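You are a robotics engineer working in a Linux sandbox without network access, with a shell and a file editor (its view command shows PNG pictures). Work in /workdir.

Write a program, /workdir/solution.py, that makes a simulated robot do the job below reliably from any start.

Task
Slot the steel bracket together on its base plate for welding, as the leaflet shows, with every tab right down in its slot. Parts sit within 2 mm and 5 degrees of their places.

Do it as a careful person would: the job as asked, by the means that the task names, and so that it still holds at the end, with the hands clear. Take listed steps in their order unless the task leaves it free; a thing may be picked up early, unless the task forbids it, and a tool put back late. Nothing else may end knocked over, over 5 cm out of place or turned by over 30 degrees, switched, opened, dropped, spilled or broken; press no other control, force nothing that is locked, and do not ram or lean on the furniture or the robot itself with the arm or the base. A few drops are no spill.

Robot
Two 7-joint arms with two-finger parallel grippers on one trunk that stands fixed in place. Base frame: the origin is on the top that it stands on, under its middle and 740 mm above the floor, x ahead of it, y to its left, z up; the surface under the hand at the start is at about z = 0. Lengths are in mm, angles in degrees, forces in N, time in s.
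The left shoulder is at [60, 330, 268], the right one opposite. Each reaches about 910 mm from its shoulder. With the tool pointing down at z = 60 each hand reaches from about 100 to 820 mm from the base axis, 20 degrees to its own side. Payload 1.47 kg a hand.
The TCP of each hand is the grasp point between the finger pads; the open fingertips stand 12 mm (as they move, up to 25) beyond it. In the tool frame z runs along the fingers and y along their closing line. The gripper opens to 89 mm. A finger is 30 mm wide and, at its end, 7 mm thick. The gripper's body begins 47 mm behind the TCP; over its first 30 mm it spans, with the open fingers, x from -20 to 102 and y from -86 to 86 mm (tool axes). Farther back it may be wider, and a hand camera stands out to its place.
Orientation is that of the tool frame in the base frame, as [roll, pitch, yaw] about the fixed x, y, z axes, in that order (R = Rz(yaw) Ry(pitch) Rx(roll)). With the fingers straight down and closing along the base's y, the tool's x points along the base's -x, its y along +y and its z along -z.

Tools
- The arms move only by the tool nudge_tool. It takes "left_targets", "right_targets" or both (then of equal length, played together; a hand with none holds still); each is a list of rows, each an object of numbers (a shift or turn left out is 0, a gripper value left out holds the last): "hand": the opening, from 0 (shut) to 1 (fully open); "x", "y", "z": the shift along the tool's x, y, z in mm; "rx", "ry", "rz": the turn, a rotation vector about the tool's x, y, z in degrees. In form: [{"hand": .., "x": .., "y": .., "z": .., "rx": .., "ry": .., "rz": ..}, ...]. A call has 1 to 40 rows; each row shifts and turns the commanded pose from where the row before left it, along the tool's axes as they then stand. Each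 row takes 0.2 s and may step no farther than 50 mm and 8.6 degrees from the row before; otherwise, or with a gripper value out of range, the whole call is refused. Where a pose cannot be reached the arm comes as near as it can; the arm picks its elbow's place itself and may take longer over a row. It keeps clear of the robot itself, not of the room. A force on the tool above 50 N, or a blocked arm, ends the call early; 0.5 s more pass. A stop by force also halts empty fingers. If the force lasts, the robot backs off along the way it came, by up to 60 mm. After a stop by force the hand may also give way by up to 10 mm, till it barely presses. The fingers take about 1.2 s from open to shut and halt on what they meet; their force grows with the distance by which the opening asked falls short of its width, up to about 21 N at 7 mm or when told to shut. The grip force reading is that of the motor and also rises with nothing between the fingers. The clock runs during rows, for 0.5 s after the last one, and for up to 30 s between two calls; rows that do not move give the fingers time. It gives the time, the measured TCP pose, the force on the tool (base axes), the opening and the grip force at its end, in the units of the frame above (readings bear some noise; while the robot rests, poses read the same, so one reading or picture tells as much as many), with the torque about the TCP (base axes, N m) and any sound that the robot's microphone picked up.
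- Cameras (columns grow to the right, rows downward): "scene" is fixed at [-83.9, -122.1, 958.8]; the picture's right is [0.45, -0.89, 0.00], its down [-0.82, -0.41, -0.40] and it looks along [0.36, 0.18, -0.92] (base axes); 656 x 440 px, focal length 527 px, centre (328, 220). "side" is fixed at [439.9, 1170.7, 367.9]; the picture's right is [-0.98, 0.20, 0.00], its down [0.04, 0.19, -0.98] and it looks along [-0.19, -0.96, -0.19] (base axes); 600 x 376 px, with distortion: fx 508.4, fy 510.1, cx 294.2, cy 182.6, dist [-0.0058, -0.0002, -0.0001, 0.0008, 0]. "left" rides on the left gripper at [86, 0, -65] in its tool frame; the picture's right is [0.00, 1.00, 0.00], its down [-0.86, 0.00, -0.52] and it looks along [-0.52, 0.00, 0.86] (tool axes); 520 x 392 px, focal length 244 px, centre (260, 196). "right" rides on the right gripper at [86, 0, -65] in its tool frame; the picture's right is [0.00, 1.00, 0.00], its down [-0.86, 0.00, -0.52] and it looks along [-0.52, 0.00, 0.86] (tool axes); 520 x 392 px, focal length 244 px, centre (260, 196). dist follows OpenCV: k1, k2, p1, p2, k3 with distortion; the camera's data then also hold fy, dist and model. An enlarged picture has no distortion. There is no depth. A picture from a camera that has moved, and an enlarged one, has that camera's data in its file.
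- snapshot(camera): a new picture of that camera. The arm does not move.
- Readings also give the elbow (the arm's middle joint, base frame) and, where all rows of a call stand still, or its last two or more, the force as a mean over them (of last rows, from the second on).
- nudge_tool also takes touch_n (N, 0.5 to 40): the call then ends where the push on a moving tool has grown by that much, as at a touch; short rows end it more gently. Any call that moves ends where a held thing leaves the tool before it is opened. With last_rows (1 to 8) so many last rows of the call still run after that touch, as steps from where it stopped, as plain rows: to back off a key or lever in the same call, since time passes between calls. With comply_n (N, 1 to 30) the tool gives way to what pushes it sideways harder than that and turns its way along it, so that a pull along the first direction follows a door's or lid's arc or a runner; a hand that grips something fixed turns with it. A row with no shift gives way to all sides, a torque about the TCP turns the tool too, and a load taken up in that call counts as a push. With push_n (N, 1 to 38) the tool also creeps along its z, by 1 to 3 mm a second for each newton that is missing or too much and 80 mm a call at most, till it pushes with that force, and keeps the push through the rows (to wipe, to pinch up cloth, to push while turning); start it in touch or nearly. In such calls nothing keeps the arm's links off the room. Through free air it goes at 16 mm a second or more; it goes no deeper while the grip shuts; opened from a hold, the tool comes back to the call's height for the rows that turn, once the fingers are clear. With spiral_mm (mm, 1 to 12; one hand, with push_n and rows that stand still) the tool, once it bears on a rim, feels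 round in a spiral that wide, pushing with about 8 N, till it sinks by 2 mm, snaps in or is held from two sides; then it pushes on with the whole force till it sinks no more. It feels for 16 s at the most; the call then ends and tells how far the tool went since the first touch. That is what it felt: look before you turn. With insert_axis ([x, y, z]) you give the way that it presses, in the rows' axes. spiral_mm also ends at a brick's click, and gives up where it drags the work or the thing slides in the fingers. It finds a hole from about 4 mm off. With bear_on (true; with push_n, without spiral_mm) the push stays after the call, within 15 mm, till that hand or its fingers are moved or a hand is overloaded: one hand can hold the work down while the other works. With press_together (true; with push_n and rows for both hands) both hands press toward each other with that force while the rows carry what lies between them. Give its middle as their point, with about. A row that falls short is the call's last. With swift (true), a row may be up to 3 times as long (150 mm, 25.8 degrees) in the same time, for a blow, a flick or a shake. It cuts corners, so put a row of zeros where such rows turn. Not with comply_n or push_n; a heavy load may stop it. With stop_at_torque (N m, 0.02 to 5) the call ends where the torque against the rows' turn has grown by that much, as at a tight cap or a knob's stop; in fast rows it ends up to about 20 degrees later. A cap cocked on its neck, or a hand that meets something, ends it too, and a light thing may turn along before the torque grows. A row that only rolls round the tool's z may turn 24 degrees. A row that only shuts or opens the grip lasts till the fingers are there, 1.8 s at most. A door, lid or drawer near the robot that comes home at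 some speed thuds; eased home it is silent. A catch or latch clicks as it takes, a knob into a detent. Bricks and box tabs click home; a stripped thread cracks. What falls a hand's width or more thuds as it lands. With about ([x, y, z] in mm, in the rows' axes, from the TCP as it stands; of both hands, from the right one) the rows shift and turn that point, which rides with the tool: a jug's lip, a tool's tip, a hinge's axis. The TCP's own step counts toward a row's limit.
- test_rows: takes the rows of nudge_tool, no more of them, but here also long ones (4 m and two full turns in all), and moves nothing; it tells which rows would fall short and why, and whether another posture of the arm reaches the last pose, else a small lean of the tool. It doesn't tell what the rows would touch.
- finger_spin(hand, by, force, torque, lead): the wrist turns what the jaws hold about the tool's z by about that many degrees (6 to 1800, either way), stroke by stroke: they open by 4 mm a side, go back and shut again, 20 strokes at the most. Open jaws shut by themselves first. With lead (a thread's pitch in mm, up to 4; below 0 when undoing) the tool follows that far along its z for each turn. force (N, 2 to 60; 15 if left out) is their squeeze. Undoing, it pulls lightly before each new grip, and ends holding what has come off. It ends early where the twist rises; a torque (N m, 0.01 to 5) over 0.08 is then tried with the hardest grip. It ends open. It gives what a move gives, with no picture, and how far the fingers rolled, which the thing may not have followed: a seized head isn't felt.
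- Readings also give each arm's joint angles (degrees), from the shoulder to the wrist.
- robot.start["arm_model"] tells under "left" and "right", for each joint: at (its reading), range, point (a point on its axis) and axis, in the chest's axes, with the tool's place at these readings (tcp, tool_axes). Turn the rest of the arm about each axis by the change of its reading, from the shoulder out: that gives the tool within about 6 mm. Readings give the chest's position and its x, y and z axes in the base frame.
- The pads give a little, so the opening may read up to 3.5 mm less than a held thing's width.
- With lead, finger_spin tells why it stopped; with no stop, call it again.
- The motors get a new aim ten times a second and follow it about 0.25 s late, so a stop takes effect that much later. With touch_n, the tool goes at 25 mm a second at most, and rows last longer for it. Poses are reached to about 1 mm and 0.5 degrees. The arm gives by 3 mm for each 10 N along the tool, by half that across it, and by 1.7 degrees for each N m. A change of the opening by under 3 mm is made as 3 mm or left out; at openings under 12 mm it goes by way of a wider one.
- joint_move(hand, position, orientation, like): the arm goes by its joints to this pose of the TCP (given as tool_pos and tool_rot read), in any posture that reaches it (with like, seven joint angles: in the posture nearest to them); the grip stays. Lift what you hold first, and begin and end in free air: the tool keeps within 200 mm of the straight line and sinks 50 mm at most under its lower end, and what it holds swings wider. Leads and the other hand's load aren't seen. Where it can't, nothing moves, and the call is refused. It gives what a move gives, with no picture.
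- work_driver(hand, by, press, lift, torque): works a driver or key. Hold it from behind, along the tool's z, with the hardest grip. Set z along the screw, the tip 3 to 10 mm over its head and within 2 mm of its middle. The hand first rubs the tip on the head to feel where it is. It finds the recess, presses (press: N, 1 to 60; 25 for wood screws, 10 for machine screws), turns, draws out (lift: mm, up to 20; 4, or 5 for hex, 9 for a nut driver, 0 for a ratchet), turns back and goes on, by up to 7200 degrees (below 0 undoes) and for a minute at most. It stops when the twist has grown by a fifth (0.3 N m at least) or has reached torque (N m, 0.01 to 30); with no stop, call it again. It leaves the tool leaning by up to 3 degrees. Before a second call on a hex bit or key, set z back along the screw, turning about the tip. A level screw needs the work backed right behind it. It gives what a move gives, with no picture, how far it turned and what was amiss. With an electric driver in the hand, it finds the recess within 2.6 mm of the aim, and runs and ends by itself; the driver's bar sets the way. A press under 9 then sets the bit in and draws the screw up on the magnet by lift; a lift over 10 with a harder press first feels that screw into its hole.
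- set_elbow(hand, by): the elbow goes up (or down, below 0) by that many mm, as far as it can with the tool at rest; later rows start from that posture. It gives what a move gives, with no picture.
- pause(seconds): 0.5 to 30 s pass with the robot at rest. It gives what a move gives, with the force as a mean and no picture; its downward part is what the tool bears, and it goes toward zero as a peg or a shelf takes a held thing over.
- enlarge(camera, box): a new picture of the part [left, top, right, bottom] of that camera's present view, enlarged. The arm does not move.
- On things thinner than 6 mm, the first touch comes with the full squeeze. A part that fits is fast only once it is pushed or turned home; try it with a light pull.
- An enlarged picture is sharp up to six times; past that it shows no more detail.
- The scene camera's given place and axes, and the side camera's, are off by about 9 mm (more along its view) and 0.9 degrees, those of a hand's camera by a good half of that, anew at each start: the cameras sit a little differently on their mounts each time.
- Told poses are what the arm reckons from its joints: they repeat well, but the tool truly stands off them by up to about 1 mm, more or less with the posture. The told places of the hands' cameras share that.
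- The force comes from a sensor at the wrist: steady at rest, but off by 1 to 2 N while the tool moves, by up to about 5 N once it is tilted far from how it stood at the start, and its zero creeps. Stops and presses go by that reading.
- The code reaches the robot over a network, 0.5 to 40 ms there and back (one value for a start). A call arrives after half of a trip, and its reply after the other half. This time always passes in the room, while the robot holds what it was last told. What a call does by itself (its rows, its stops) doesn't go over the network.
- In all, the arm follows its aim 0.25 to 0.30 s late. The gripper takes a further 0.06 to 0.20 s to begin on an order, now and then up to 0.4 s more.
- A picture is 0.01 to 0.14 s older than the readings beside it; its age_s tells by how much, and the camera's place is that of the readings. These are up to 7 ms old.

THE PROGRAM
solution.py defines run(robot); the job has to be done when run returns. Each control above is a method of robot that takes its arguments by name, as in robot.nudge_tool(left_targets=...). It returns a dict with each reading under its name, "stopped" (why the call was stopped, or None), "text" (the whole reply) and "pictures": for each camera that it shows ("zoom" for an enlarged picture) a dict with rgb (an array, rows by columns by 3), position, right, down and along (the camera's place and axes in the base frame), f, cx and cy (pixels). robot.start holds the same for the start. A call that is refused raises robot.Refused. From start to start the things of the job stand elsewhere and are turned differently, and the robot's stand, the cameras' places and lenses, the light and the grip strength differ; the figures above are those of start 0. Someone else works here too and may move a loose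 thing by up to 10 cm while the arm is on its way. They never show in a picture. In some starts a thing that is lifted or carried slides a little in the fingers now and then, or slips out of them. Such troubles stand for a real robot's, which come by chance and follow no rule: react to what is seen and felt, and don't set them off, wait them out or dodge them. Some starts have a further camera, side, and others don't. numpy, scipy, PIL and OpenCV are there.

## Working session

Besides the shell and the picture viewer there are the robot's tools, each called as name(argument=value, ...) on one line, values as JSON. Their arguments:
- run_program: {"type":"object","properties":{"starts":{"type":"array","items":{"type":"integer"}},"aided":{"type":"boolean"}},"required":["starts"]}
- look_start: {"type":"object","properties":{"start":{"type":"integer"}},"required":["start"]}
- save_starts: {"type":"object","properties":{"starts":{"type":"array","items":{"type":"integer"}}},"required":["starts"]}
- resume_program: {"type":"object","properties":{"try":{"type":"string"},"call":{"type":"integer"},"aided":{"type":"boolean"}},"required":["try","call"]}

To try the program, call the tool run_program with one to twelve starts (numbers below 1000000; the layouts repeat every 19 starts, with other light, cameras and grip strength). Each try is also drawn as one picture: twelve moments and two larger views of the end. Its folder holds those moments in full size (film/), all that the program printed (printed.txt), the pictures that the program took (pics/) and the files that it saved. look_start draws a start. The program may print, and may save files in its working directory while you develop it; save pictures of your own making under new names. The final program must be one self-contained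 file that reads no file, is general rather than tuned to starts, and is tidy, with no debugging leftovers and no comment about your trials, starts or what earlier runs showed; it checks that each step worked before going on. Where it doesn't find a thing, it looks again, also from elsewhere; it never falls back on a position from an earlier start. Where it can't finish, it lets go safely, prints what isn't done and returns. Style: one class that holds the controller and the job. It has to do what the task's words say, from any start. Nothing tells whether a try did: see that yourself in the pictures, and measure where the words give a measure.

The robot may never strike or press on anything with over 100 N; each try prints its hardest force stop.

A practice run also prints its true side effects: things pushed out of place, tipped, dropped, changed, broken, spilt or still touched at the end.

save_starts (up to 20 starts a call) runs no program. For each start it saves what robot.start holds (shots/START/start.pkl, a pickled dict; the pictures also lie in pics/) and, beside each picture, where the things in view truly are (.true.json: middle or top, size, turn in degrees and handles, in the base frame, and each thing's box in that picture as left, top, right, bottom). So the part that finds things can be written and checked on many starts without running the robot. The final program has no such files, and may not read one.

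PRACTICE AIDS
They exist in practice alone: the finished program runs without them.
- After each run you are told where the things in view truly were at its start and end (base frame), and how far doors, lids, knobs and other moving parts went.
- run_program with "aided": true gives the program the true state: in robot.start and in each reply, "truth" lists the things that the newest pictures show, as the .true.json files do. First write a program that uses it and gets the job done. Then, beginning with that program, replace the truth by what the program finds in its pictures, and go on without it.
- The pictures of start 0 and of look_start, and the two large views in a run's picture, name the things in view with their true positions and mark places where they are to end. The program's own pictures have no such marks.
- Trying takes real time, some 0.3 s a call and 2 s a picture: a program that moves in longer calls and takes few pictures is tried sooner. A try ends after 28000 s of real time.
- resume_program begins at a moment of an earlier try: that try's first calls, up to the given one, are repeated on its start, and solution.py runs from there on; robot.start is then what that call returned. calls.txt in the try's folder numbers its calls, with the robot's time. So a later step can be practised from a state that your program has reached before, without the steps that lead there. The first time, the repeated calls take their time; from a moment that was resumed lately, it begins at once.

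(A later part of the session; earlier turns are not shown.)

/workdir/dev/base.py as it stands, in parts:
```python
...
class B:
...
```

View /workdir/pics/a.png

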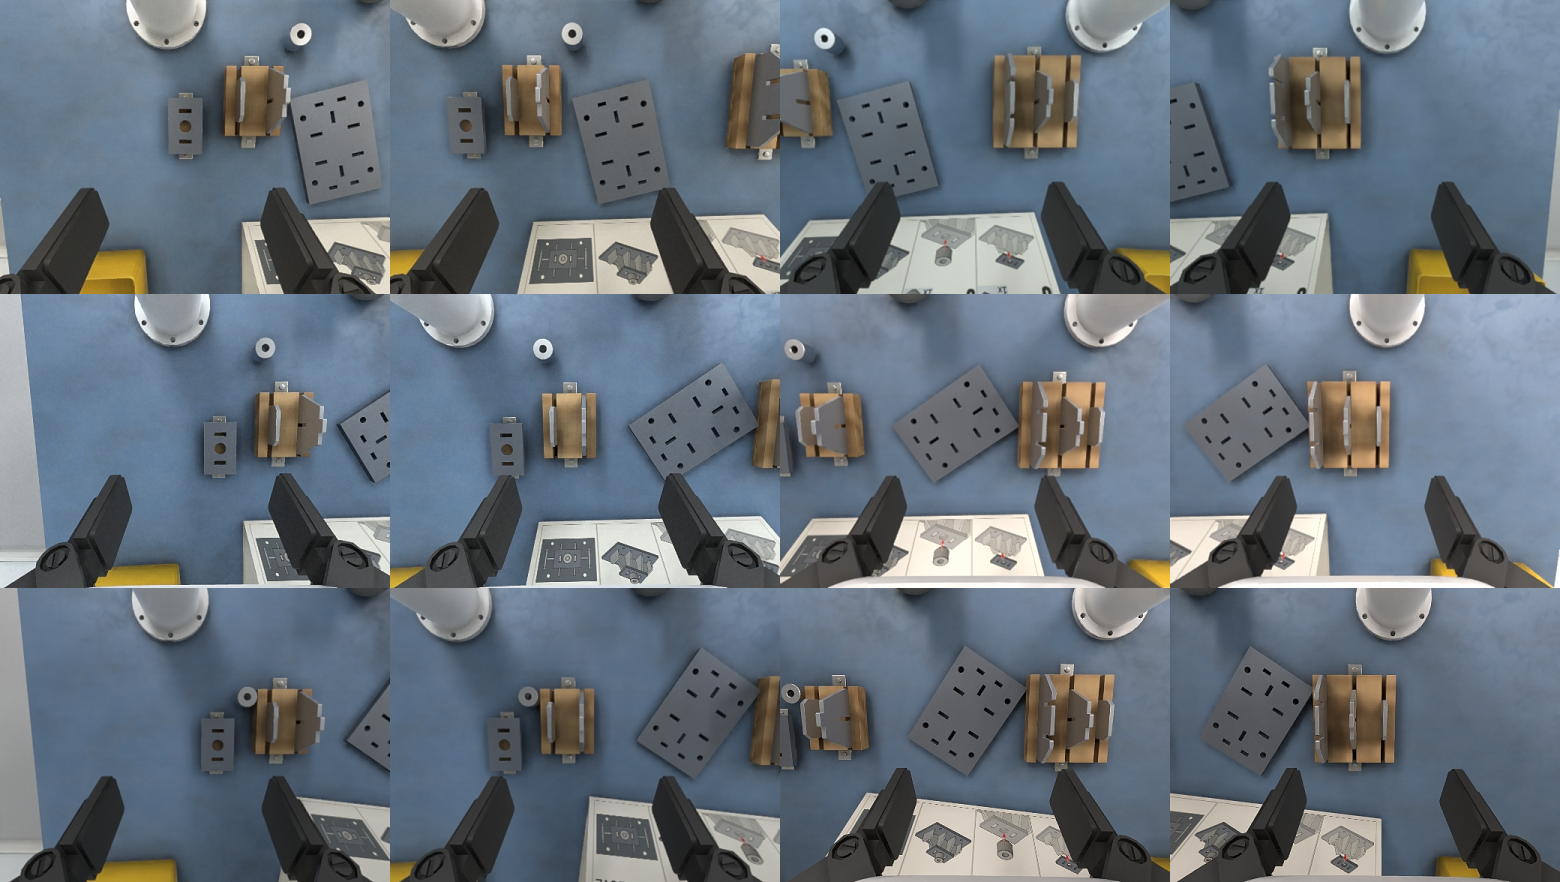

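```bash
cd /workdir; mkdir -p src; cat > src/a_geometry.py <<'EOF'
"""Fits up the steel bracket on its base plate: long web, cross ribs, end plates, top plate, round boss.

Every part is found by fitting its edge model to pictures of the hand cameras, which are first calibrated on
the base plate. A held part is lined up with its slots in one picture that shows both, and eased down by touch.
Lengths are in mm, angles in degrees, forces in N; poses are 4 x 4 matrices.
"""
from types import SimpleNamespace

import cv2
import numpy as np
from scipy.ndimage import gaussian_filter1d, maximum_filter
from scipy.optimize import least_squares
from scipy.spatial.transform import Rotation

# ---------------------------------------------------------------- poses


def pose(place=(0, 0, 0), turn=None):
    T = np.eye(4)
    T[:3, 3] = place
    if turn is not None:
        T[:3, :3] = turn
    return T


def posed(place=(0, 0, 0), roll=0.0, pitch=0.0, yaw=0.0):
    return pose(place, Rotation.from_euler("xyz", [roll, pitch, yaw], degrees=True).as_matrix())


def twist(v):
    return pose(v[:3], Rotation.from_rotvec(np.array(v[3:], float), degrees=True).as_matrix())


def untwist(T):
    return np.r_[T[:3, 3], Rotation.from_matrix(T[:3, :3]).as_rotvec(degrees=True)]


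def inv(T):
    return pose(-T[:3, :3].T @ T[:3, 3], T[:3, :3].T)


def apply(T, points):
    return np.asarray(points, float) @ T[:3, :3].T + T[:3, 3]


def raised(T, by):
    return pose((0, 0, by)) @ T


def yaw_of(T):
    return float(np.degrees(np.arctan2(T[1, 0], T[0, 0])))


def wrap(angle):
    return (angle + 180) % 360 - 180


def apart(A, B):
    """The level distance between two poses."""
    return float(np.linalg.norm(A[:2, 3] - B[:2, 3]))


# ---------------------------------------------------------------- edge models

CELL = 0.25


def box(x, y, width, height):
    return [(x + a * width / 2, y + b * height / 2) for a, b in ((-1, -1), (1, -1), (1, 1), (-1, 1))]


def circle(x, y, diameter, sides=36):
    turns = np.arange(sides) * 2 * np.pi / sides
    return list(zip(x + diameter / 2 * np.cos(turns), y + diameter / 2 * np.sin(turns)))


def mirrored(half):
    return half + [(-u, v) for u, v in reversed(half)]


def tab(middle, width, length=8.5, chamfer=1.5):
    a, b = middle - width / 2, middle + width / 2
    return [(a, 0), (a, chamfer - length), (a + chamfer, -length),
            (b - chamfer, -length), (b, chamfer - length), (b, 0)]


def loop_edges(loop, low, high, spacing):
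    """Points on the edges of a drawn-out loop: place, direction, normals of both faces, and whether it is sharp."""
    sides = np.roll(loop, -1, 0) - loop
    lengths = np.linalg.norm(sides, axis=1)
    sides = sides / lengths[:, None]
    normals = np.c_[sides[:, 1], -sides[:, 0]]

    def spread(length):
        count = max(1, int(length / spacing))
        return (np.arange(count) + 0.5) / count * length

    rows = []
    for i, corner in enumerate(loop):
        for level, up in ((low, -1), (high, 1)):
            rows += [[*(corner + s * sides[i]), level, *sides[i], 0, *normals[i], 0, 0, 0, up, 1]
                     for s in spread(lengths[i])]
        sharp = normals[i] @ normals[i - 1] < 0.93
        rows += [[*corner, low + s, 0, 0, 1, *normals[i], 0, *normals[i - 1], 0, sharp] for s in spread(high - low)]
    return rows


def prism(loops, low, high, upright=False, spacing=1.5):
    """An outline with holes, drawn out between two levels along z (along y when upright)."""
    loops = [np.array(loop, float) for loop in loops]
    axes = [0, 2, 1] if upright else [0, 1, 2]
    corner, far = np.r_[loops[0].min(0), low], np.r_[loops[0].max(0), high]
    solid = np.zeros(np.ceil((far - corner)[1::-1] / CELL).astype(int) + 1, np.uint8)
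    cv2.fillPoly(solid, [np.round((loop - corner[:2]) / CELL * 16).astype(np.int32) for loop in loops], 1, shift=4)
    solid = cv2.erode(solid, np.ones((3, 3), np.uint8), borderValue=0) > 0
    rows = []
    for k, loop in enumerate(loops):
        anticlockwise = cv2.contourArea(loop.astype(np.float32), True) > 0
        rows += loop_edges(loop if anticlockwise == (k == 0) else loop[::-1], low, high, spacing)
    columns = [start + axis for start in (0, 3, 6, 9) for axis in axes] + [12]
    return SimpleNamespace(axes=axes, corner=corner, far=far, solid=solid, edges=np.array(rows)[:, columns])


def model(name, prisms, **facts):
    edges = np.concatenate([p.edges for p in prisms])
    return SimpleNamespace(name=name, prisms=prisms, points=edges[:, :3], tangents=edges[:, 3:6],
                           faces=(edges[:, 6:9], edges[:, 9:12]), sharp=edges[:, 12] > 0, **facts)


def hidden_by(part, T, points, eye):
    """Which of the points the part at T hides from the eye."""
    points, eye = apply(inv(T), points), apply(inv(T), eye)
    hidden = np.zeros(len(points), bool)
    for p in part.prisms:
        start = points[:, p.axes]
        ray = eye[p.axes] - start
        ray[np.abs(ray) < 1e-9] = 1e-9
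        a, b = (p.corner + 0.15 - start) / ray, (p.far - 0.15 - start) / ray
        enter, leave = np.maximum(np.minimum(a, b).max(1), 0), np.minimum(np.maximum(a, b).min(1), 1)
        through = enter < leave
        steps = enter[through, None] + (leave - enter)[through, None] * np.linspace(0, 1, 40)
        inside = start[through, None, :2] + steps[..., None] * ray[through, None, :2]
        cells = np.round((inside - p.corner[:2]) / CELL).astype(int)
        hidden[through] |= p.solid[cells[..., 1], cells[..., 0]].any(1)
    return hidden


def visible(part, T, eye, others=(), above=1.0):
    """Indices of the part's edge points, higher than the given level, that show from the eye."""
    sight = apply(inv(T), eye) - part.points
    a, b = ((sight * face).sum(1) > 0 for face in part.faces)
    points = apply(T, part.points)
    keep = np.flatnonzero(np.where(part.sharp, a | b, a ^ b) & (points[:, 2] > above))
    for other, place in [(part, T), *others]:
        keep = keep[~hidden_by(other, place, points[keep], eye)]
    return keep


EOF
cat > src/b_parts.py <<'EOF'
# ---------------------------------------------------------------- the parts
# A part's origin is the middle of the face that it stands on when fitted; the base plate's is on its top.
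# rest: height of the origin where the part is kept; cover: height up to which its rack or block hides it;
# grip: place along the part and height of the fingertips; width: what the fingers close on;
# stages: heights over the seat at which it meets the work, from the first on; seats: in the base plate's frame.

SLOT = 6.7
BASE = model("base plate", [prism(
    [box(0, 0, 190, 130)] + [box(a * 48, 0, 20.7, SLOT) for a in (-1, 1)]
    + [hole for a in (-1, 1) for b in (-1, 1)
       for hole in (box(a * 25, b * 32, SLOT, 20.7), box(a * 74, b * 19, SLOT, 14.7), circle(a * 58, b * 49, 11, 18))],
    -10, 0, spacing=2.0)], rest=10.0, cover=7.0, turn_step=2)
WEB = model("long web", [prism([mirrored(
    tab(48, 20) + [(70, 0), (70, 30), (40, 60), (29.9, 60), (28.4, 58.5), (28.4, 29.5), (21.6, 29.5), (21.6, 58.5),
                   (20.1, 60)])], -3, 3, upright=True)],
    rest=14.8, cover=26.0, turn_step=3, grip=(0, 34), width=6, stages=(8.5,), seats=[posed()])
RIB = model("cross rib", [prism([mirrored(
    [(3.4, 30.5), (3.4, 1.5), (4.9, 0)] + tab(32, 20) + [(50, 0), (50, 12), (27, 60), (10, 60), (10, 66), (8.5, 67.5)]
)], -3, 3, upright=True)],
    rest=14.8, cover=26.0, turn_step=4, grip=(-23, 29), width=6, stages=(60, 29.5, 8.5),
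    seats=[posed((a * 25, 0, 0), yaw=90) for a in (-1, 1)])
END = model("end plate", [prism([mirrored(tab(19, 14) + [(32, 0), (32, 28), (24, 36)])], -3, 3, True, 1.0)],
            rest=14.8, cover=26.0, turn_step=4, grip=(-23, 13), width=6, stages=(8.5,),
            seats=[posed((a * 74, 0, 0), yaw=90) for a in (-1, 1)])
TOP = model("top plate", [prism(
    [box(0, 0, 92, 56), box(-25, 0, SLOT, 20.7), box(25, 0, SLOT, 20.7), circle(0, 0, 18.7)], 0, 8)],
    rest=12.0, cover=14.0, turn_step=3, grip=(0, -4), width=56, stages=(7.5,), seats=[posed((0, 0, 60))])
BOSS = model("round boss", [prism([circle(0, 0, 32, 72), circle(0, 0, 12)], 0, 22),
                            prism([circle(0, 0, 18), circle(0, 0, 12)], -7, 0)],
             rest=7.0, cover=9.0, turn_step=180, grip=(0, 6), width=32, stages=(7,), seats=[posed((0, 0, 68))])

EOF
cat > src/c_vision.py <<'EOF'
# ---------------------------------------------------------------- pictures


def make_view(picture, camera, blind=()):
    """A picture with the pose of its camera; blind lists convex bodies (their corners) that block the sight."""
    rgb = np.asarray(picture["rgb"], np.float32)
    view = SimpleNamespace(rgb=rgb, camera=camera, f=picture["f"], field=edge_field(rgb),
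                           centre=np.array([picture["cx"], picture["cy"]]) - 0.5)
    clear = np.zeros(rgb.shape[:2], np.uint8)
    clear[4:-4, 4:-4] = 1
    for corners in blind:
        cv2.fillConvexPoly(clear, cv2.convexHull(np.round(project(view, corners)).astype(np.int32)), 0)
    view.clear = clear
    return view


def project(view, points):
    seen = apply(inv(view.camera), points)
    return view.centre + view.f * seen[..., :2] / np.maximum(seen[..., 2:], 5.0)


def sample(image, pixels, how=cv2.INTER_LINEAR):
    grid = pixels if pixels.ndim == 3 else pixels[None]
    values = cv2.remap(image, grid.astype(np.float32), None, how)
    return values if pixels.ndim == 3 else values[0]


def edge_field(rgb, blur=0.9):
    """Per pixel, the direction across the nearest edge as a vector of twice its angle, of length 1 when clear."""
    smooth = cv2.GaussianBlur(rgb, (0, 0), blur)
    gx, gy = cv2.Sobel(smooth, -1, 1, 0) / 8, cv2.Sobel(smooth, -1, 0, 1) / 8
    xx, yy, xy = (cv2.GaussianBlur((a * b).sum(2), (0, 0), 0.7) for a, b in ((gx, gx), (gy, gy), (gx, gy)))
    power = xx + yy
    return np.dstack([xx - yy, 2 * xy]) / (power + 6 * np.median(power[power > 0]) + 4)[..., None]


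def doubled(normals):
    return np.stack([normals[..., 0] ** 2 - normals[..., 1] ** 2, 2 * normals[..., 0] * normals[..., 1]], -1)


def outline(view, part, T, others=(), above=1.0):
    """The part's edge points in the picture: their indices, their pixels and the normals across the edges."""
    keep = visible(part, T, view.camera[:3, 3], others, above)
    if len(keep) == 0:
        return keep, np.zeros((0, 2)), np.zeros((0, 2))
    pixels = project(view, apply(T, part.points[keep]))
    along = project(view, apply(T, part.points[keep] + 0.1 * part.tangents[keep])) - pixels
    length = np.linalg.norm(along, axis=1)
    good = (sample(view.clear, pixels, cv2.INTER_NEAREST) > 0) & (length > 0.3 * np.median(length))
    return keep[good], pixels[good], along[good, ::-1] * (1, -1) / length[good, None]


def support(views, part, T, others=(), above=1.0):
    """How well the pictures bear out the part at T: near 1 with every edge there, near 0 with none."""
    total = count = 0
    for view in views:
        keep, pixels, normals = outline(view, part, T, others, above)
        if len(keep):
            total += (sample(view.field, pixels) * doubled(normals)).sum()
            count += len(keep)
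    return float(total / max(count, 0.08 * len(part.points)))


def edges_across(view, pixels, normals, reach):
    """Offsets and strengths of the four clearest colour steps along each normal."""
    offsets = np.arange(-np.ceil(reach) - 3, np.ceil(reach) + 3.1, 0.5)
    strip = pixels[:, None] + offsets[:, None] * normals[:, None]
    strip = np.clip(strip, 2, np.array(view.clear.shape[::-1]) - 3)
    profile = np.mean([sample(view.rgb, strip + s * normals[:, None, ::-1] * (1, -1)) for s in range(-2, 3)], 0)
    slope = np.linalg.norm(gaussian_filter1d(profile, 1.6, axis=1, order=1, mode="nearest"), axis=2) * 2
    before, here, after = slope[:, :-2], slope[:, 1:-1], slope[:, 2:]
    noise = float(np.clip(np.percentile(slope, 20), 0.4, 1.2))
    peak = (here > before) & (here >= after) & (here > 2.5 * noise) & (np.abs(offsets[1:-1]) <= reach)
    place = offsets[1:-1] + np.clip(0.25 * (before - after) / np.minimum(before - 2 * here + after, -1e-6), -1, 1)
    strength = np.where(peak, here, 0)
    strength /= strength + 0.35 * strength.max(1, keepdims=True) + 4 * noise
    best = np.argsort(-strength, 1)[:, :4]
    return np.take_along_axis(place, best, 1), np.take_along_axis(strength, best, 1)


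def fit(views, part, guess, slack, reach, others=(), above=1.0, start=None):
    """Moves the part's model onto the edges in the pictures.

    slack is how far the guess may be off along and about the part's axes, reach how far an edge is looked for.
    """
    slack = np.array(slack, float)
    shift = np.zeros(6) if start is None else untwist(inv(guess) @ start)
    for span in (reach, reach / 2, reach / 4, 0, 0):
        T, rows = guess @ twist(shift), []
        for view in views:
            keep, pixels, normals = outline(view, part, T, others, above)
            if len(keep) == 0:
                continue
            width = max(span * view.f / np.linalg.norm(T[:3, 3] - view.camera[:3, 3]), 2.5)
            slope = [((project(view, apply(guess @ twist(shift + 0.01 * e), part.points[keep])) - pixels)
                      * normals).sum(1) / 0.01 for e in np.eye(6)]
            rows.append((np.transpose(slope), np.full(len(keep), width), *edges_across(view, pixels, normals, width)))
        if not rows:
            break
        slope, widths, places, strengths = (np.concatenate(column) for column in zip(*rows))
        step = np.zeros(6)
        for narrow in np.repeat([0.6, 0.45, 0.33, 0.25], 3):
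            sigma = (widths * narrow)[:, None]
            miss = places - (slope @ step)[:, None]
            pull = strengths * np.exp(-0.5 * (miss / sigma) ** 2)
            pull /= (pull.sum(1, keepdims=True) + 0.15) * 4 * sigma ** 2
            step += np.linalg.solve(slope.T @ (slope * pull.sum(1)[:, None]) + np.diag(slack ** -2),
                                    slope.T @ (pull * miss).sum(1) - (shift + step) / slack ** 2)
        shift += step
    return guess @ twist(shift)


def from_above(view, area, z, cell):
    """The picture as seen from straight above on the plane at height z, and where it is valid."""
    xs, ys = np.arange(area[0], area[1], cell), np.arange(area[2], area[3], cell)
    pixels = project(view, np.stack([*np.meshgrid(xs, ys), np.full((len(ys), len(xs)), z)], -1))
    scale = cell * view.f / max(view.camera[2, 3] - z, 50)
    rgb = cv2.GaussianBlur(view.rgb, (0, 0), 0.35 * scale) if scale > 1.5 else view.rgb
    return sample(rgb, pixels), sample(view.clear, pixels, cv2.INTER_NEAREST)


def candidates(views, part, rest, area, count, cell=1.25):
    """The likeliest poses of a part that rests in the area (x from, to, y from, to), by its level top edges."""
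    upward = np.maximum(part.faces[0][:, 2], part.faces[1][:, 2]) > 0.99
    tops = np.flatnonzero(upward & (np.abs(part.tangents[:, 2]) < 0.01) & part.sharp)
    heights = np.round(part.points[tops, 2], 1)
    layers = []
    for height in np.unique(heights):
        total, seen = 0, 0
        for view in views:
            rgb, valid = from_above(view, area, rest + height, cell)
            valid = cv2.erode(valid, np.ones((5, 5), np.uint8))[..., None].astype(np.float32)
            if valid.any():
                total, seen = total + edge_field(rgb, 0.7) * valid, seen + valid
        if np.ndim(total):
            layers.append((tops[heights == height], total / np.maximum(seen, 1)))
    if not layers:
        return []
    half = int(np.linalg.norm(part.points[tops, :2], axis=1).max() / cell) + 2
    yaws, scores = np.arange(0, 180, part.turn_step), []
    for yaw in yaws:
        turn, score = posed(yaw=yaw), 0
        for members, field in layers:
            column, row = (np.round(apply(turn, part.points[members])[:, :2] / cell).astype(int) + half).T
            wanted = -doubled(apply(turn, part.tangents[members]))
            for channel in (0, 1):
                kernel = np.zeros((2 * half + 1, 2 * half + 1), np.float32)
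                np.add.at(kernel, (row, column), wanted[:, channel])
                score = score + cv2.filter2D(field[..., channel], -1, kernel, borderType=cv2.BORDER_CONSTANT)
        scores.append(score)
    best, turns = np.max(scores, 0), np.argmax(scores, 0)
    rows, columns = np.nonzero(best == maximum_filter(best, 7))
    order = np.argsort(-best[rows, columns])[:count]
    return [posed((area[0] + c * cell, area[2] + r * cell, rest), yaw=yaws[turns[r, c]])
            for r, c in zip(rows[order], columns[order])]


EOF
cat > dev/draw.py <<'EOF'
import numpy as np, cv2
def draw(view,items,s=2,gain=1.0):
    im=cv2.resize(np.clip(view.rgb*gain*(0.7+0.3*view.clear[...,None])+np.array([40,0,0])*(1-view.clear[...,None]),0,255).astype(np.uint8),None,fx=s,fy=s,interpolation=cv2.INTER_CUBIC)
    cols=[(255,0,0),(0,255,0),(255,255,0),(255,0,255),(0,255,255),(255,128,0)]
    for k,it in enumerate(items):
        _,px,_=outline(view,*it)
        for u,v in px:
            cv2.circle(im,(int(((u+.5)*s-.5)*16),int(((v+.5)*s-.5)*16)),9,cols[k%6],-1,cv2.LINE_AA,4)
    return im[:,:,::-1].copy()
EOF
cat > dev/t4.py <<'EOF'
import sys,pickle,time,glob
for f in ('src/a_geometry.py','src/b_parts.py','src/c_vision.py','dev/draw.py'): exec(open('/workdir/'+f).read())
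np.set_printoptions(precision=1,suppress=True,linewidth=150)
MOUNT=pose((86,0,-65),np.array([[0,1,0],[-.8559,0,-.5171],[-.5171,0,.8559]]).T)
def blind(tool,w):
    tip=12+np.sqrt(55**2-(w/2-9)**2)-42; out=[]
    for s in(-1,1):
        out.append([(x,s*(w/2+y),tip+z) for x in(-17,17) for y,z in((0,1),(9,1),(0,-45),(17,-45))])
        out.append([(x,s*y,z) for x in(-20,20) for y,z in((w/2,tip-34),(w/2+22,tip-34),(0,-55),(90,-55))])
    return [apply(tool,c) for c in out]
names={'slotted base plate':BASE,'long web':WEB,'cross rib':RIB,'end plate':END,'top plate':TOP,'round boss':BOSS}
for d in sorted(glob.glob('/workdir/runs/007_*')):
    out,tr=pickle.load(open(d+'/survey.pkl','rb'))
    tb=[t for t in tr if t['name']=='slotted base plate'][0]; B=posed((*tb['centre'][:2],10),yaw=tb['yaw'])
    views=[];offs=[]
    for h,p,tp,trot in out:
        R=Rotation.from_matrix(np.column_stack([p[k] for k in('right','down','along')])).as_matrix()
        tool=pose(tp,R@MOUNT[:3,:3].T)
        offs.append(p['position']-(tool@MOUNT)[:3,3])
        views.append(make_view(p,tool@MOUNT,blind(tool,88.7))); views[-1].hand=h; views[-1].tool=tool
    t0=time.time();line=[]
    for v in (views[1],views[3]):
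        c=candidates([v],BASE,10,(40,500,-260,300),3)
        res=[]
        for T in c:
            T=fit([v],BASE,T,[4,4,4,1,1,2],4,above=5); res.append((support([v],BASE,T,above=5),T))
        res.sort(key=lambda r:-r[0]); T=res[0][1]
        line.append(f'{apart(T,B):.1f} {res[0][0]:.2f}/{res[-1][0]:.2f}')
        if abs(wrap(yaw_of(T)-yaw_of(B)))>90: T=T@posed(yaw=180)
        corr=inv(v.camera)@B@inv(T)@v.camera
        for w in views:
            if w.hand==v.hand: w.corr=corr
    for w in views: w.camera=w.camera@w.corr
    print(d[-7:],'base',line,round(time.time()-t0,1),'offs',np.array(offs).ravel())
    items=[]
    for part in (WEB,RIB,END,TOP,BOSS):
        t0=time.time()
        c=candidates(views,part,part.rest,(30,520,-420,460),12); res=[]
        for k,T in enumerate(c):
            T=fit(views,part,T,[3,3,.7,.7,.3,3],2.5,above=part.cover); 
            e=min(np.linalg.norm(T[:2,3]-t['centre'][:2]) for t in tr if names.get(t['name']) is part)
            res.append((support(views,part,T,above=part.cover),e,k,T))
        res.sort(key=lambda r:-r[0])
        print('   ',part.name,' '.join(f'{r[0]:.2f}({r[1]:.0f},#{r[2]})' for r in res[:6]),round(time.time()-t0,1))
        items+=[(part,r[3],(),part.cover) for r in res[:2 if part in(RIB,END) else 1]]
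    cv2.imwrite(f'/workdir/pics/s_{d.split("_")[-1]}.png',np.hstack([draw(views[i],items) for i in(3,1)]))
EOF
python3 dev/t4.py
```

```text
_start0 base ['4.2 0.80/0.24', '3.0 0.78/0.25'] 3.4 offs [-0.3 -1.2 -1.3 -0.4 -1.3 -1.7 -0.5  0.5  0.3 -0.8  0.6  0.5]
    long web 0.59(1,#0) 0.27(333,#4) 0.10(152,#5) 0.10(152,#1) 0.08(154,#2) 0.07(153,#3) 4.3
    cross rib 0.63(0,#0) 0.57(1,#1) 0.47(274,#3) 0.41(219,#2) 0.40(225,#4) 0.37(221,#8) 3.0
    end plate 0.69(325,#2) 0.67(1,#0) 0.67(1,#1) 0.64(318,#7) 0.63(249,#9) 0.53(241,#10) 1.5
    top plate 0.69(1,#0) 0.38(6,#1) 0.34(118,#2) 0.32(112,#6) 0.31(19,#3) 0.31(539,#4) 1.8
    round boss 0.88(1,#0) 0.29(481,#9) 0.26(556,#10) 0.24(344,#1) 0.24(239,#3) 0.21(531,#8) 0.7
_start1 base ['9.2 0.83/0.24', '0.7 0.78/0.24'] 3.0 offs [-1.7  0.1 -1.3 -1.5 -0.3 -1.3  0.3  0.2  0.2  0.3  0.2  0.3]
    long web 0.63(1,#0) 0.24(161,#1) 0.12(146,#3) 0.08(128,#7) 0.07(265,#11) 0.06(175,#8) 4.3
    cross rib 0.63(2,#0) 0.58(0,#1) 0.46(173,#5) 0.42(176,#7) 0.40(172,#2) 0.38(162,#4) 2.8
    end plate 0.67(2,#1) 0.66(1,#0) 0.51(188,#2) 0.35(199,#4) 0.33(226,#11) 0.32(244,#10) 1.4
    top plate 0.76(0,#0) 0.35(18,#1) 0.33(129,#11) 0.31(544,#6) 0.30(19,#2) 0.30(541,#9) 1.7
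    round boss 0.79(0,#0) 0.21(193,#8) 0.21(11,#1) 0.19(269,#6) 0.18(282,#4) 0.15(322,#2) 0.7
start11 base ['19.2 0.30/0.26', '5.6 0.69/0.25'] 3.0 offs [ 0.4 -0.5 -1.3  0.6 -0.6 -1.3 -0.9 -0.1  0.3 -1.1 -0.1  0.2]
    long web 0.59(23,#0) 0.06(341,#5) 0.06(176,#1) 0.05(134,#6) 0.04(212,#11) 0.02(363,#10) 4.3
    cross rib 0.54(22,#0) 0.43(1,#1) 0.38(43,#7) 0.37(36,#3) 0.16(157,#8) 0.08(177,#6) 3.0
    end plate 0.66(23,#0) 0.40(190,#1) 0.35(275,#2) 0.35(286,#4) 0.32(183,#9) 0.31(180,#3) 1.5
    top plate 0.53(1,#0) 0.32(7,#1) 0.31(566,#3) 0.28(510,#2) 0.27(571,#5) 0.27(524,#10) 1.8
    round boss 0.57(1,#0) 0.31(458,#6) 0.22(474,#9) 0.16(461,#11) 0.14(205,#2) 0.13(443,#10) 0.7
start12 base ['7.6 0.77/0.23', '2.0 0.78/0.23'] 3.1 offs [-1.1  1.  -1.6 -1.2  1.  -1.6  0.4 -0.   0.2  0.1 -0.   0.2]
    long web 0.56(1,#0) 0.39(428,#5) 0.34(219,#7) 0.34(212,#6) 0.33(420,#2) 0.19(412,#1) 4.4
    cross rib 0.64(1,#0) 0.58(1,#1) 0.43(207,#2) 0.41(210,#4) 0.41(209,#8) 0.36(195,#5) 2.8
    end plate 0.68(1,#1) 0.67(1,#0) 0.67(264,#2) 0.63(241,#4) 0.59(257,#6) 0.56(239,#5) 1.4
    top plate 0.72(1,#0) 0.35(121,#3) 0.34(115,#2) 0.34(17,#1) 0.32(266,#10) 0.32(541,#7) 1.8
    round boss 0.85(1,#0) 0.29(248,#6) 0.26(134,#11) 0.25(12,#1) 0.25(177,#2) 0.20(122,#7) 0.7
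start13 base ['21.5 0.21/0.00', '4.1 0.81/0.20'] 2.9 offs [-1.5 -0.  -1.3 -1.3 -0.3 -1.3  0.2  0.3  0.3  0.4  0.4  0.4]
    long web 0.33(372,#2) 0.23(366,#0) 0.22(243,#4) 0.21(247,#6) 0.16(231,#1) 0.12(362,#5) 4.4
    cross rib 0.55(218,#6) 0.46(22,#0) 0.41(27,#3) 0.41(213,#2) 0.39(276,#11) 0.39(1,#8) 2.9
    end plate 0.73(249,#0) 0.66(234,#2) 0.60(219,#3) 0.55(326,#7) 0.43(292,#4) 0.40(114,#10) 1.5
    top plate 0.68(1,#1) 0.68(1,#0) 0.42(7,#3) 0.36(18,#7) 0.35(222,#2) 0.35(18,#6) 1.8
    round boss 0.57(0,#0) 0.39(434,#7) 0.35(416,#3) 0.26(182,#1) 0.25(410,#2) 0.22(360,#11) 0.6
start14 base ['7.4 0.81/0.24', '30.9 0.25/0.00'] 2.9 offs [-1.4 -0.7 -1.2 -1.5 -0.5 -1.5 -0.6  0.5  0.3 -0.5  0.6 -0.2]
    long web 0.53(415,#5) 0.52(411,#3) 0.52(0,#0) 0.43(402,#1) 0.42(390,#2) 0.32(385,#7) 4.3
    cross rib 0.59(1,#0) 0.55(208,#3) 0.55(206,#4) 0.52(219,#1) 0.51(219,#5) 0.48(211,#9) 2.8
    end plate 0.68(1,#0) 0.52(245,#4) 0.41(233,#1) 0.41(243,#3) 0.38(228,#8) 0.37(266,#5) 1.4
    top plate 0.57(32,#0) 0.33(541,#3) 0.31(545,#4) 0.30(243,#6) 0.30(235,#1) 0.30(243,#5) 1.6
    round boss 0.72(32,#0) 0.34(405,#4) 0.30(469,#9) 0.25(35,#1) 0.22(203,#3) 0.20(32,#8) 0.6
start15 base ['36.1 0.22/0.00', '1.7 0.79/0.23'] 2.8 offs [ 0.4  1.1 -1.7  0.3  1.1 -1.5 -0.4 -0.7  0.5 -0.4 -0.7  0.5]
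    long web 0.50(382,#0) 0.48(374,#2) 0.44(244,#11) 0.41(366,#6) 0.41(376,#4) 0.38(232,#3) 4.2
    cross rib 0.72(214,#0) 0.72(208,#1) 0.71(210,#5) 0.71(216,#6) 0.69(193,#3) 0.53(231,#4) 2.8
    end plate 0.74(227,#6) 0.73(213,#3) 0.70(200,#5) 0.70(239,#2) 0.68(209,#7) 0.67(29,#0) 1.4
    top plate 0.70(2,#0) 0.39(5,#1) 0.36(20,#2) 0.35(25,#5) 0.33(523,#3) 0.33(16,#4) 1.8
    round boss 0.64(2,#0) 0.26(491,#10) 0.24(101,#1) 0.21(157,#6) 0.19(295,#5) 0.18(510,#4) 0.6
start18 base ['4.9 0.71/0.22', '3.8 0.79/0.25'] 3.0 offs [ 0.5 -0.1 -1.6  0.9 -0.2 -1.7 -1.4 -0.1  0.3 -1.1 -0.4  0.4]
    long web 0.49(2,#0) 0.49(345,#1) 0.39(338,#3) 0.38(338,#5) 0.34(333,#9) 0.25(342,#2) 4.2
    cross rib 0.73(212,#2) 0.73(202,#3) 0.63(190,#4) 0.62(1,#0) 0.57(2,#1) 0.52(184,#7) 2.9
    end plate 0.70(204,#6) 0.70(219,#8) 0.68(197,#3) 0.67(227,#9) 0.67(1,#0) 0.62(2,#1) 1.4
    top plate 0.74(2,#0) 0.39(18,#1) 0.35(114,#3) 0.34(17,#4) 0.34(26,#8) 0.34(23,#5) 1.7
    round boss 0.71(2,#0) 0.26(459,#10) 0.26(224,#5) 0.25(326,#6) 0.24(180,#2) 0.23(11,#9) 0.6
_start3 base ['3.5 0.76/0.23', '261.8 0.24/0.00'] 2.8 offs [-0.1  0.9 -1.3  0.2  1.1 -1.1  0.3 -0.4 -3.8  0.  -0.4 -3.7]
    long web 0.41(2,#0) 0.26(163,#11) 0.23(153,#1) 0.18(143,#4) 0.18(56,#6) 0.13(143,#3) 4.3
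    cross rib 0.53(2,#0) 0.36(177,#1) 0.36(205,#8) 0.26(36,#10) 0.25(16,#11) 0.24(169,#2) 2.8
    end plate 0.70(2,#0) 0.48(226,#7) 0.38(215,#6) 0.34(203,#4) 0.32(219,#9) 0.29(163,#11) 1.4
    top plate 0.28(550,#0) 0.28(2,#5) 0.28(547,#1) 0.25(352,#8) 0.24(356,#11) 0.23(499,#4) 1.6
    round boss 0.34(150,#1) 0.33(194,#5) 0.27(517,#10) 0.21(526,#7) 0.19(557,#9) 0.18(543,#8) 0.6
_start4 base ['1.4 0.78/0.24', '5.2 0.72/0.20'] 2.7 offs [-1.6  0.5 -1.6 -1.7  1.  -1.6  0.4 -0.   0.4  0.4  0.5  0.4]
    long web 0.54(1,#0) 0.42(356,#6) 0.34(255,#7) 0.22(219,#4) 0.14(405,#5) 0.13(210,#1) 3.9
    cross rib 0.63(1,#0) 0.54(1,#1) 0.54(265,#7) 0.42(280,#10) 0.41(254,#3) 0.25(240,#4) 2.6
    end plate 0.73(296,#3) 0.71(291,#6) 0.70(1,#1) 0.66(2,#0) 0.61(271,#5) 0.61(328,#11) 1.3
    top plate 0.72(2,#0) 0.38(9,#3) 0.37(5,#2) 0.34(17,#4) 0.32(130,#10) 0.30(277,#1) 1.5
    round boss 0.91(1,#0) 0.36(413,#1) 0.31(430,#4) 0.29(366,#6) 0.25(321,#11) 0.24(388,#5) 0.6
_start6 base ['9.0 0.76/0.19', '5.5 0.73/0.02'] 2.7 offs [-1.4  0.3 -1.1 -1.5  0.4 -1.2 -0.2  0.2  0.   0.1  0.2  0.1]
    long web 0.66(1,#0) 0.55(136,#1) 0.52(118,#2) 0.43(108,#8) 0.42(117,#6) 0.42(122,#4) 4.0
    cross rib 0.69(1,#0) 0.61(1,#1) 0.61(155,#2) 0.41(116,#9) 0.41(57,#3) 0.40(22,#8) 2.9
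    end plate 0.69(1,#2) 0.67(1,#0) 0.60(163,#9) 0.55(192,#3) 0.52(157,#8) 0.40(153,#10) 1.3
    top plate 0.77(2,#0) 0.37(17,#1) 0.34(542,#7) 0.34(546,#9) 0.32(485,#4) 0.31(474,#10) 1.7
    round boss 0.87(2,#0) 0.25(283,#3) 0.18(248,#5) 0.17(262,#8) 0.17(627,#7) 0.16(122,#1) 0.7
_start7 base ['7.2 0.79/0.15', '251.2 0.27/0.00'] 2.9 offs [ 0.4 -0.5 -1.   0.4 -0.9 -1.4 -0.8  0.4  0.4 -0.7  0.2  0.4]
    long web 0.62(240,#6) 0.60(238,#5) 0.52(224,#0) 0.48(220,#2) 0.43(1,#3) 0.35(204,#4) 4.3
    cross rib 0.64(198,#5) 0.62(194,#7) 0.61(217,#2) 0.61(220,#1) 0.59(211,#3) 0.58(206,#4) 2.8
    end plate 0.69(1,#0) 0.67(198,#3) 0.66(203,#5) 0.65(215,#8) 0.65(209,#7) 0.65(195,#2) 1.4
    top plate 0.32(546,#1) 0.31(551,#0) 0.28(547,#2) 0.26(377,#3) 0.25(546,#9) 0.25(547,#10) 1.8
    round boss 0.32(237,#0) 0.31(628,#3) 0.26(480,#6) 0.24(488,#5) 0.23(669,#10) 0.22(489,#1) 0.6
```

```bash
cd /workdir; ls; ls src dev runs; cat src/a_geometry.py src/b_parts.py
```

```text
dev
pics
runs
shots
solution.py
src
start0
dev:
base.py
draw.py
e1.py
e2.py
e3.py
e4.py
e5.py
mont.py
rect.py
t1.py
t2.py
t3.py
t4.py
vis.py

runs:
002_start0
003_start0
004_start0
005_start0
006_start0
007_start0
007_start1
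007_start11
007_start12
007_start13
007_start14
007_start15
007_start18
007_start3
007_start4
007_start6
007_start7

src:
a_geometry.py
b_parts.py
c_vision.py
"""Fits up the steel bracket on its base plate: long web, cross ribs, end plates, top plate, round boss.

Every part is found by fitting its edge model to pictures of the hand cameras, which are first calibrated on
the base plate. A held part is lined up with its slots in one picture that shows both, and eased down by touch.
Lengths are in mm, angles in degrees, forces in N; poses are 4 x 4 matrices.
"""
from types import SimpleNamespace

import cv2
import numpy as np
from scipy.ndimage import gaussian_filter1d, maximum_filter
from scipy.optimize import least_squares
from scipy.spatial.transform import Rotation

# ---------------------------------------------------------------- poses


def pose(place=(0, 0, 0), turn=None):
    T = np.eye(4)
    T[:3, 3] = place
    if turn is not None:
        T[:3, :3] = turn
    return T


def posed(place=(0, 0, 0), roll=0.0, pitch=0.0, yaw=0.0):
    return pose(place, Rotation.from_euler("xyz", [roll, pitch, yaw], degrees=True).as_matrix())


def twist(v):
    return pose(v[:3], Rotation.from_rotvec(np.array(v[3:], float), degrees=True).as_matrix())


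def untwist(T):
    return np.r_[T[:3, 3], Rotation.from_matrix(T[:3, :3]).as_rotvec(degrees=True)]


def inv(T):
    return pose(-T[:3, :3].T @ T[:3, 3], T[:3, :3].T)


def apply(T, points):
    return np.asarray(points, float) @ T[:3, :3].T + T[:3, 3]


def raised(T, by):
    return pose((0, 0, by)) @ T


def yaw_of(T):
    return float(np.degrees(np.arctan2(T[1, 0], T[0, 0])))


def wrap(angle):
    return (angle + 180) % 360 - 180


def apart(A, B):
    """The level distance between two poses."""
    return float(np.linalg.norm(A[:2, 3] - B[:2, 3]))


# ---------------------------------------------------------------- edge models

CELL = 0.25


def box(x, y, width, height):
    return [(x + a * width / 2, y + b * height / 2) for a, b in ((-1, -1), (1, -1), (1, 1), (-1, 1))]


def circle(x, y, diameter, sides=36):
    turns = np.arange(sides) * 2 * np.pi / sides
    return list(zip(x + diameter / 2 * np.cos(turns), y + diameter / 2 * np.sin(turns)))


def mirrored(half):
    return half + [(-u, v) for u, v in reversed(half)]


def tab(middle, width, length=8.5, chamfer=1.5):
    a, b = middle - width / 2, middle + width / 2
    return [(a, 0), (a, chamfer - length), (a + chamfer, -length),
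            (b - chamfer, -length), (b, chamfer - length), (b, 0)]


def loop_edges(loop, low, high, spacing):
    """Points on the edges of a drawn-out loop: place, direction, normals of both faces, and whether it is sharp."""
    sides = np.roll(loop, -1, 0) - loop
    lengths = np.linalg.norm(sides, axis=1)
    sides = sides / lengths[:, None]
    normals = np.c_[sides[:, 1], -sides[:, 0]]

    def spread(length):
        count = max(1, int(length / spacing))
        return (np.arange(count) + 0.5) / count * length

    rows = []
    for i, corner in enumerate(loop):
        for level, up in ((low, -1), (high, 1)):
            rows += [[*(corner + s * sides[i]), level, *sides[i], 0, *normals[i], 0, 0, 0, up, 1]
                     for s in spread(lengths[i])]
        sharp = normals[i] @ normals[i - 1] < 0.93
        rows += [[*corner, low + s, 0, 0, 1, *normals[i], 0, *normals[i - 1], 0, sharp] for s in spread(high - low)]
    return rows


def prism(loops, low, high, upright=False, spacing=1.5):
    """An outline with holes, drawn out between two levels along z (along y when upright)."""
    loops = [np.array(loop, float) for loop in loops]
    axes = [0, 2, 1] if upright else [0, 1, 2]
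    corner, far = np.r_[loops[0].min(0), low], np.r_[loops[0].max(0), high]
    solid = np.zeros(np.ceil((far - corner)[1::-1] / CELL).astype(int) + 1, np.uint8)
    cv2.fillPoly(solid, [np.round((loop - corner[:2]) / CELL * 16).astype(np.int32) for loop in loops], 1, shift=4)
    solid = cv2.erode(solid, np.ones((3, 3), np.uint8), borderValue=0) > 0
    rows = []
    for k, loop in enumerate(loops):
        anticlockwise = cv2.contourArea(loop.astype(np.float32), True) > 0
        rows += loop_edges(loop if anticlockwise == (k == 0) else loop[::-1], low, high, spacing)
    columns = [start + axis for start in (0, 3, 6, 9) for axis in axes] + [12]
    return SimpleNamespace(axes=axes, corner=corner, far=far, solid=solid, edges=np.array(rows)[:, columns])


def model(name, prisms, **facts):
    edges = np.concatenate([p.edges for p in prisms])
    return SimpleNamespace(name=name, prisms=prisms, points=edges[:, :3], tangents=edges[:, 3:6],
                           faces=(edges[:, 6:9], edges[:, 9:12]), sharp=edges[:, 12] > 0, **facts)


def hidden_by(part, T, points, eye):
    """Which of the points the part at T hides from the eye."""
    points, eye = apply(inv(T), points), apply(inv(T), eye)
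    hidden = np.zeros(len(points), bool)
    for p in part.prisms:
        start = points[:, p.axes]
        ray = eye[p.axes] - start
        ray[np.abs(ray) < 1e-9] = 1e-9
        a, b = (p.corner + 0.15 - start) / ray, (p.far - 0.15 - start) / ray
        enter, leave = np.maximum(np.minimum(a, b).max(1), 0), np.minimum(np.maximum(a, b).min(1), 1)
        through = enter < leave
        steps = enter[through, None] + (leave - enter)[through, None] * np.linspace(0, 1, 40)
        inside = start[through, None, :2] + steps[..., None] * ray[through, None, :2]
        cells = np.round((inside - p.corner[:2]) / CELL).astype(int)
        hidden[through] |= p.solid[cells[..., 1], cells[..., 0]].any(1)
    return hidden


def visible(part, T, eye, others=(), above=1.0):
    """Indices of the part's edge points, higher than the given level, that show from the eye."""
    sight = apply(inv(T), eye) - part.points
    a, b = ((sight * face).sum(1) > 0 for face in part.faces)
    points = apply(T, part.points)
    keep = np.flatnonzero(np.where(part.sharp, a | b, a ^ b) & (points[:, 2] > above))
    for other, place in [(part, T), *others]:
        keep = keep[~hidden_by(other, place, points[keep], eye)]
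    return keep


# ---------------------------------------------------------------- the parts
# A part's origin is the middle of the face that it stands on when fitted; the base plate's is on its top.
# rest: height of the origin where the part is kept; cover: height up to which its rack or block hides it;
# grip: place along the part and height of the fingertips; width: what the fingers close on;
# stages: heights over the seat at which it meets the work, from the first on; seats: in the base plate's frame.

SLOT = 6.7
BASE = model("base plate", [prism(
    [box(0, 0, 190, 130)] + [box(a * 48, 0, 20.7, SLOT) for a in (-1, 1)]
    + [hole for a in (-1, 1) for b in (-1, 1)
       for hole in (box(a * 25, b * 32, SLOT, 20.7), box(a * 74, b * 19, SLOT, 14.7), circle(a * 58, b * 49, 11, 18))],
    -10, 0, spacing=2.0)], rest=10.0, cover=7.0, turn_step=2)
WEB = model("long web", [prism([mirrored(
    tab(48, 20) + [(70, 0), (70, 30), (40, 60), (29.9, 60), (28.4, 58.5), (28.4, 29.5), (21.6, 29.5), (21.6, 58.5),
                   (20.1, 60)])], -3, 3, upright=True)],
    rest=14.8, cover=26.0, turn_step=3, grip=(0, 34), width=6, stages=(8.5,), seats=[posed()])
RIB = model("cross rib", [prism([mirrored(
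    [(3.4, 30.5), (3.4, 1.5), (4.9, 0)] + tab(32, 20) + [(50, 0), (50, 12), (27, 60), (10, 60), (10, 66), (8.5, 67.5)]
)], -3, 3, upright=True)],
    rest=14.8, cover=26.0, turn_step=4, grip=(-23, 29), width=6, stages=(60, 29.5, 8.5),
    seats=[posed((a * 25, 0, 0), yaw=90) for a in (-1, 1)])
END = model("end plate", [prism([mirrored(tab(19, 14) + [(32, 0), (32, 28), (24, 36)])], -3, 3, True, 1.0)],
            rest=14.8, cover=26.0, turn_step=4, grip=(-23, 13), width=6, stages=(8.5,),
            seats=[posed((a * 74, 0, 0), yaw=90) for a in (-1, 1)])
TOP = model("top plate", [prism(
    [box(0, 0, 92, 56), box(-25, 0, SLOT, 20.7), box(25, 0, SLOT, 20.7), circle(0, 0, 18.7)], 0, 8)],
    rest=12.0, cover=14.0, turn_step=3, grip=(0, -4), width=56, stages=(7.5,), seats=[posed((0, 0, 60))])
BOSS = model("round boss", [prism([circle(0, 0, 32, 72), circle(0, 0, 12)], 0, 22),
                            prism([circle(0, 0, 18), circle(0, 0, 12)], -7, 0)],
             rest=7.0, cover=9.0, turn_step=180, grip=(0, 6), width=32, stages=(7,), seats=[posed((0, 0, 68))])
```

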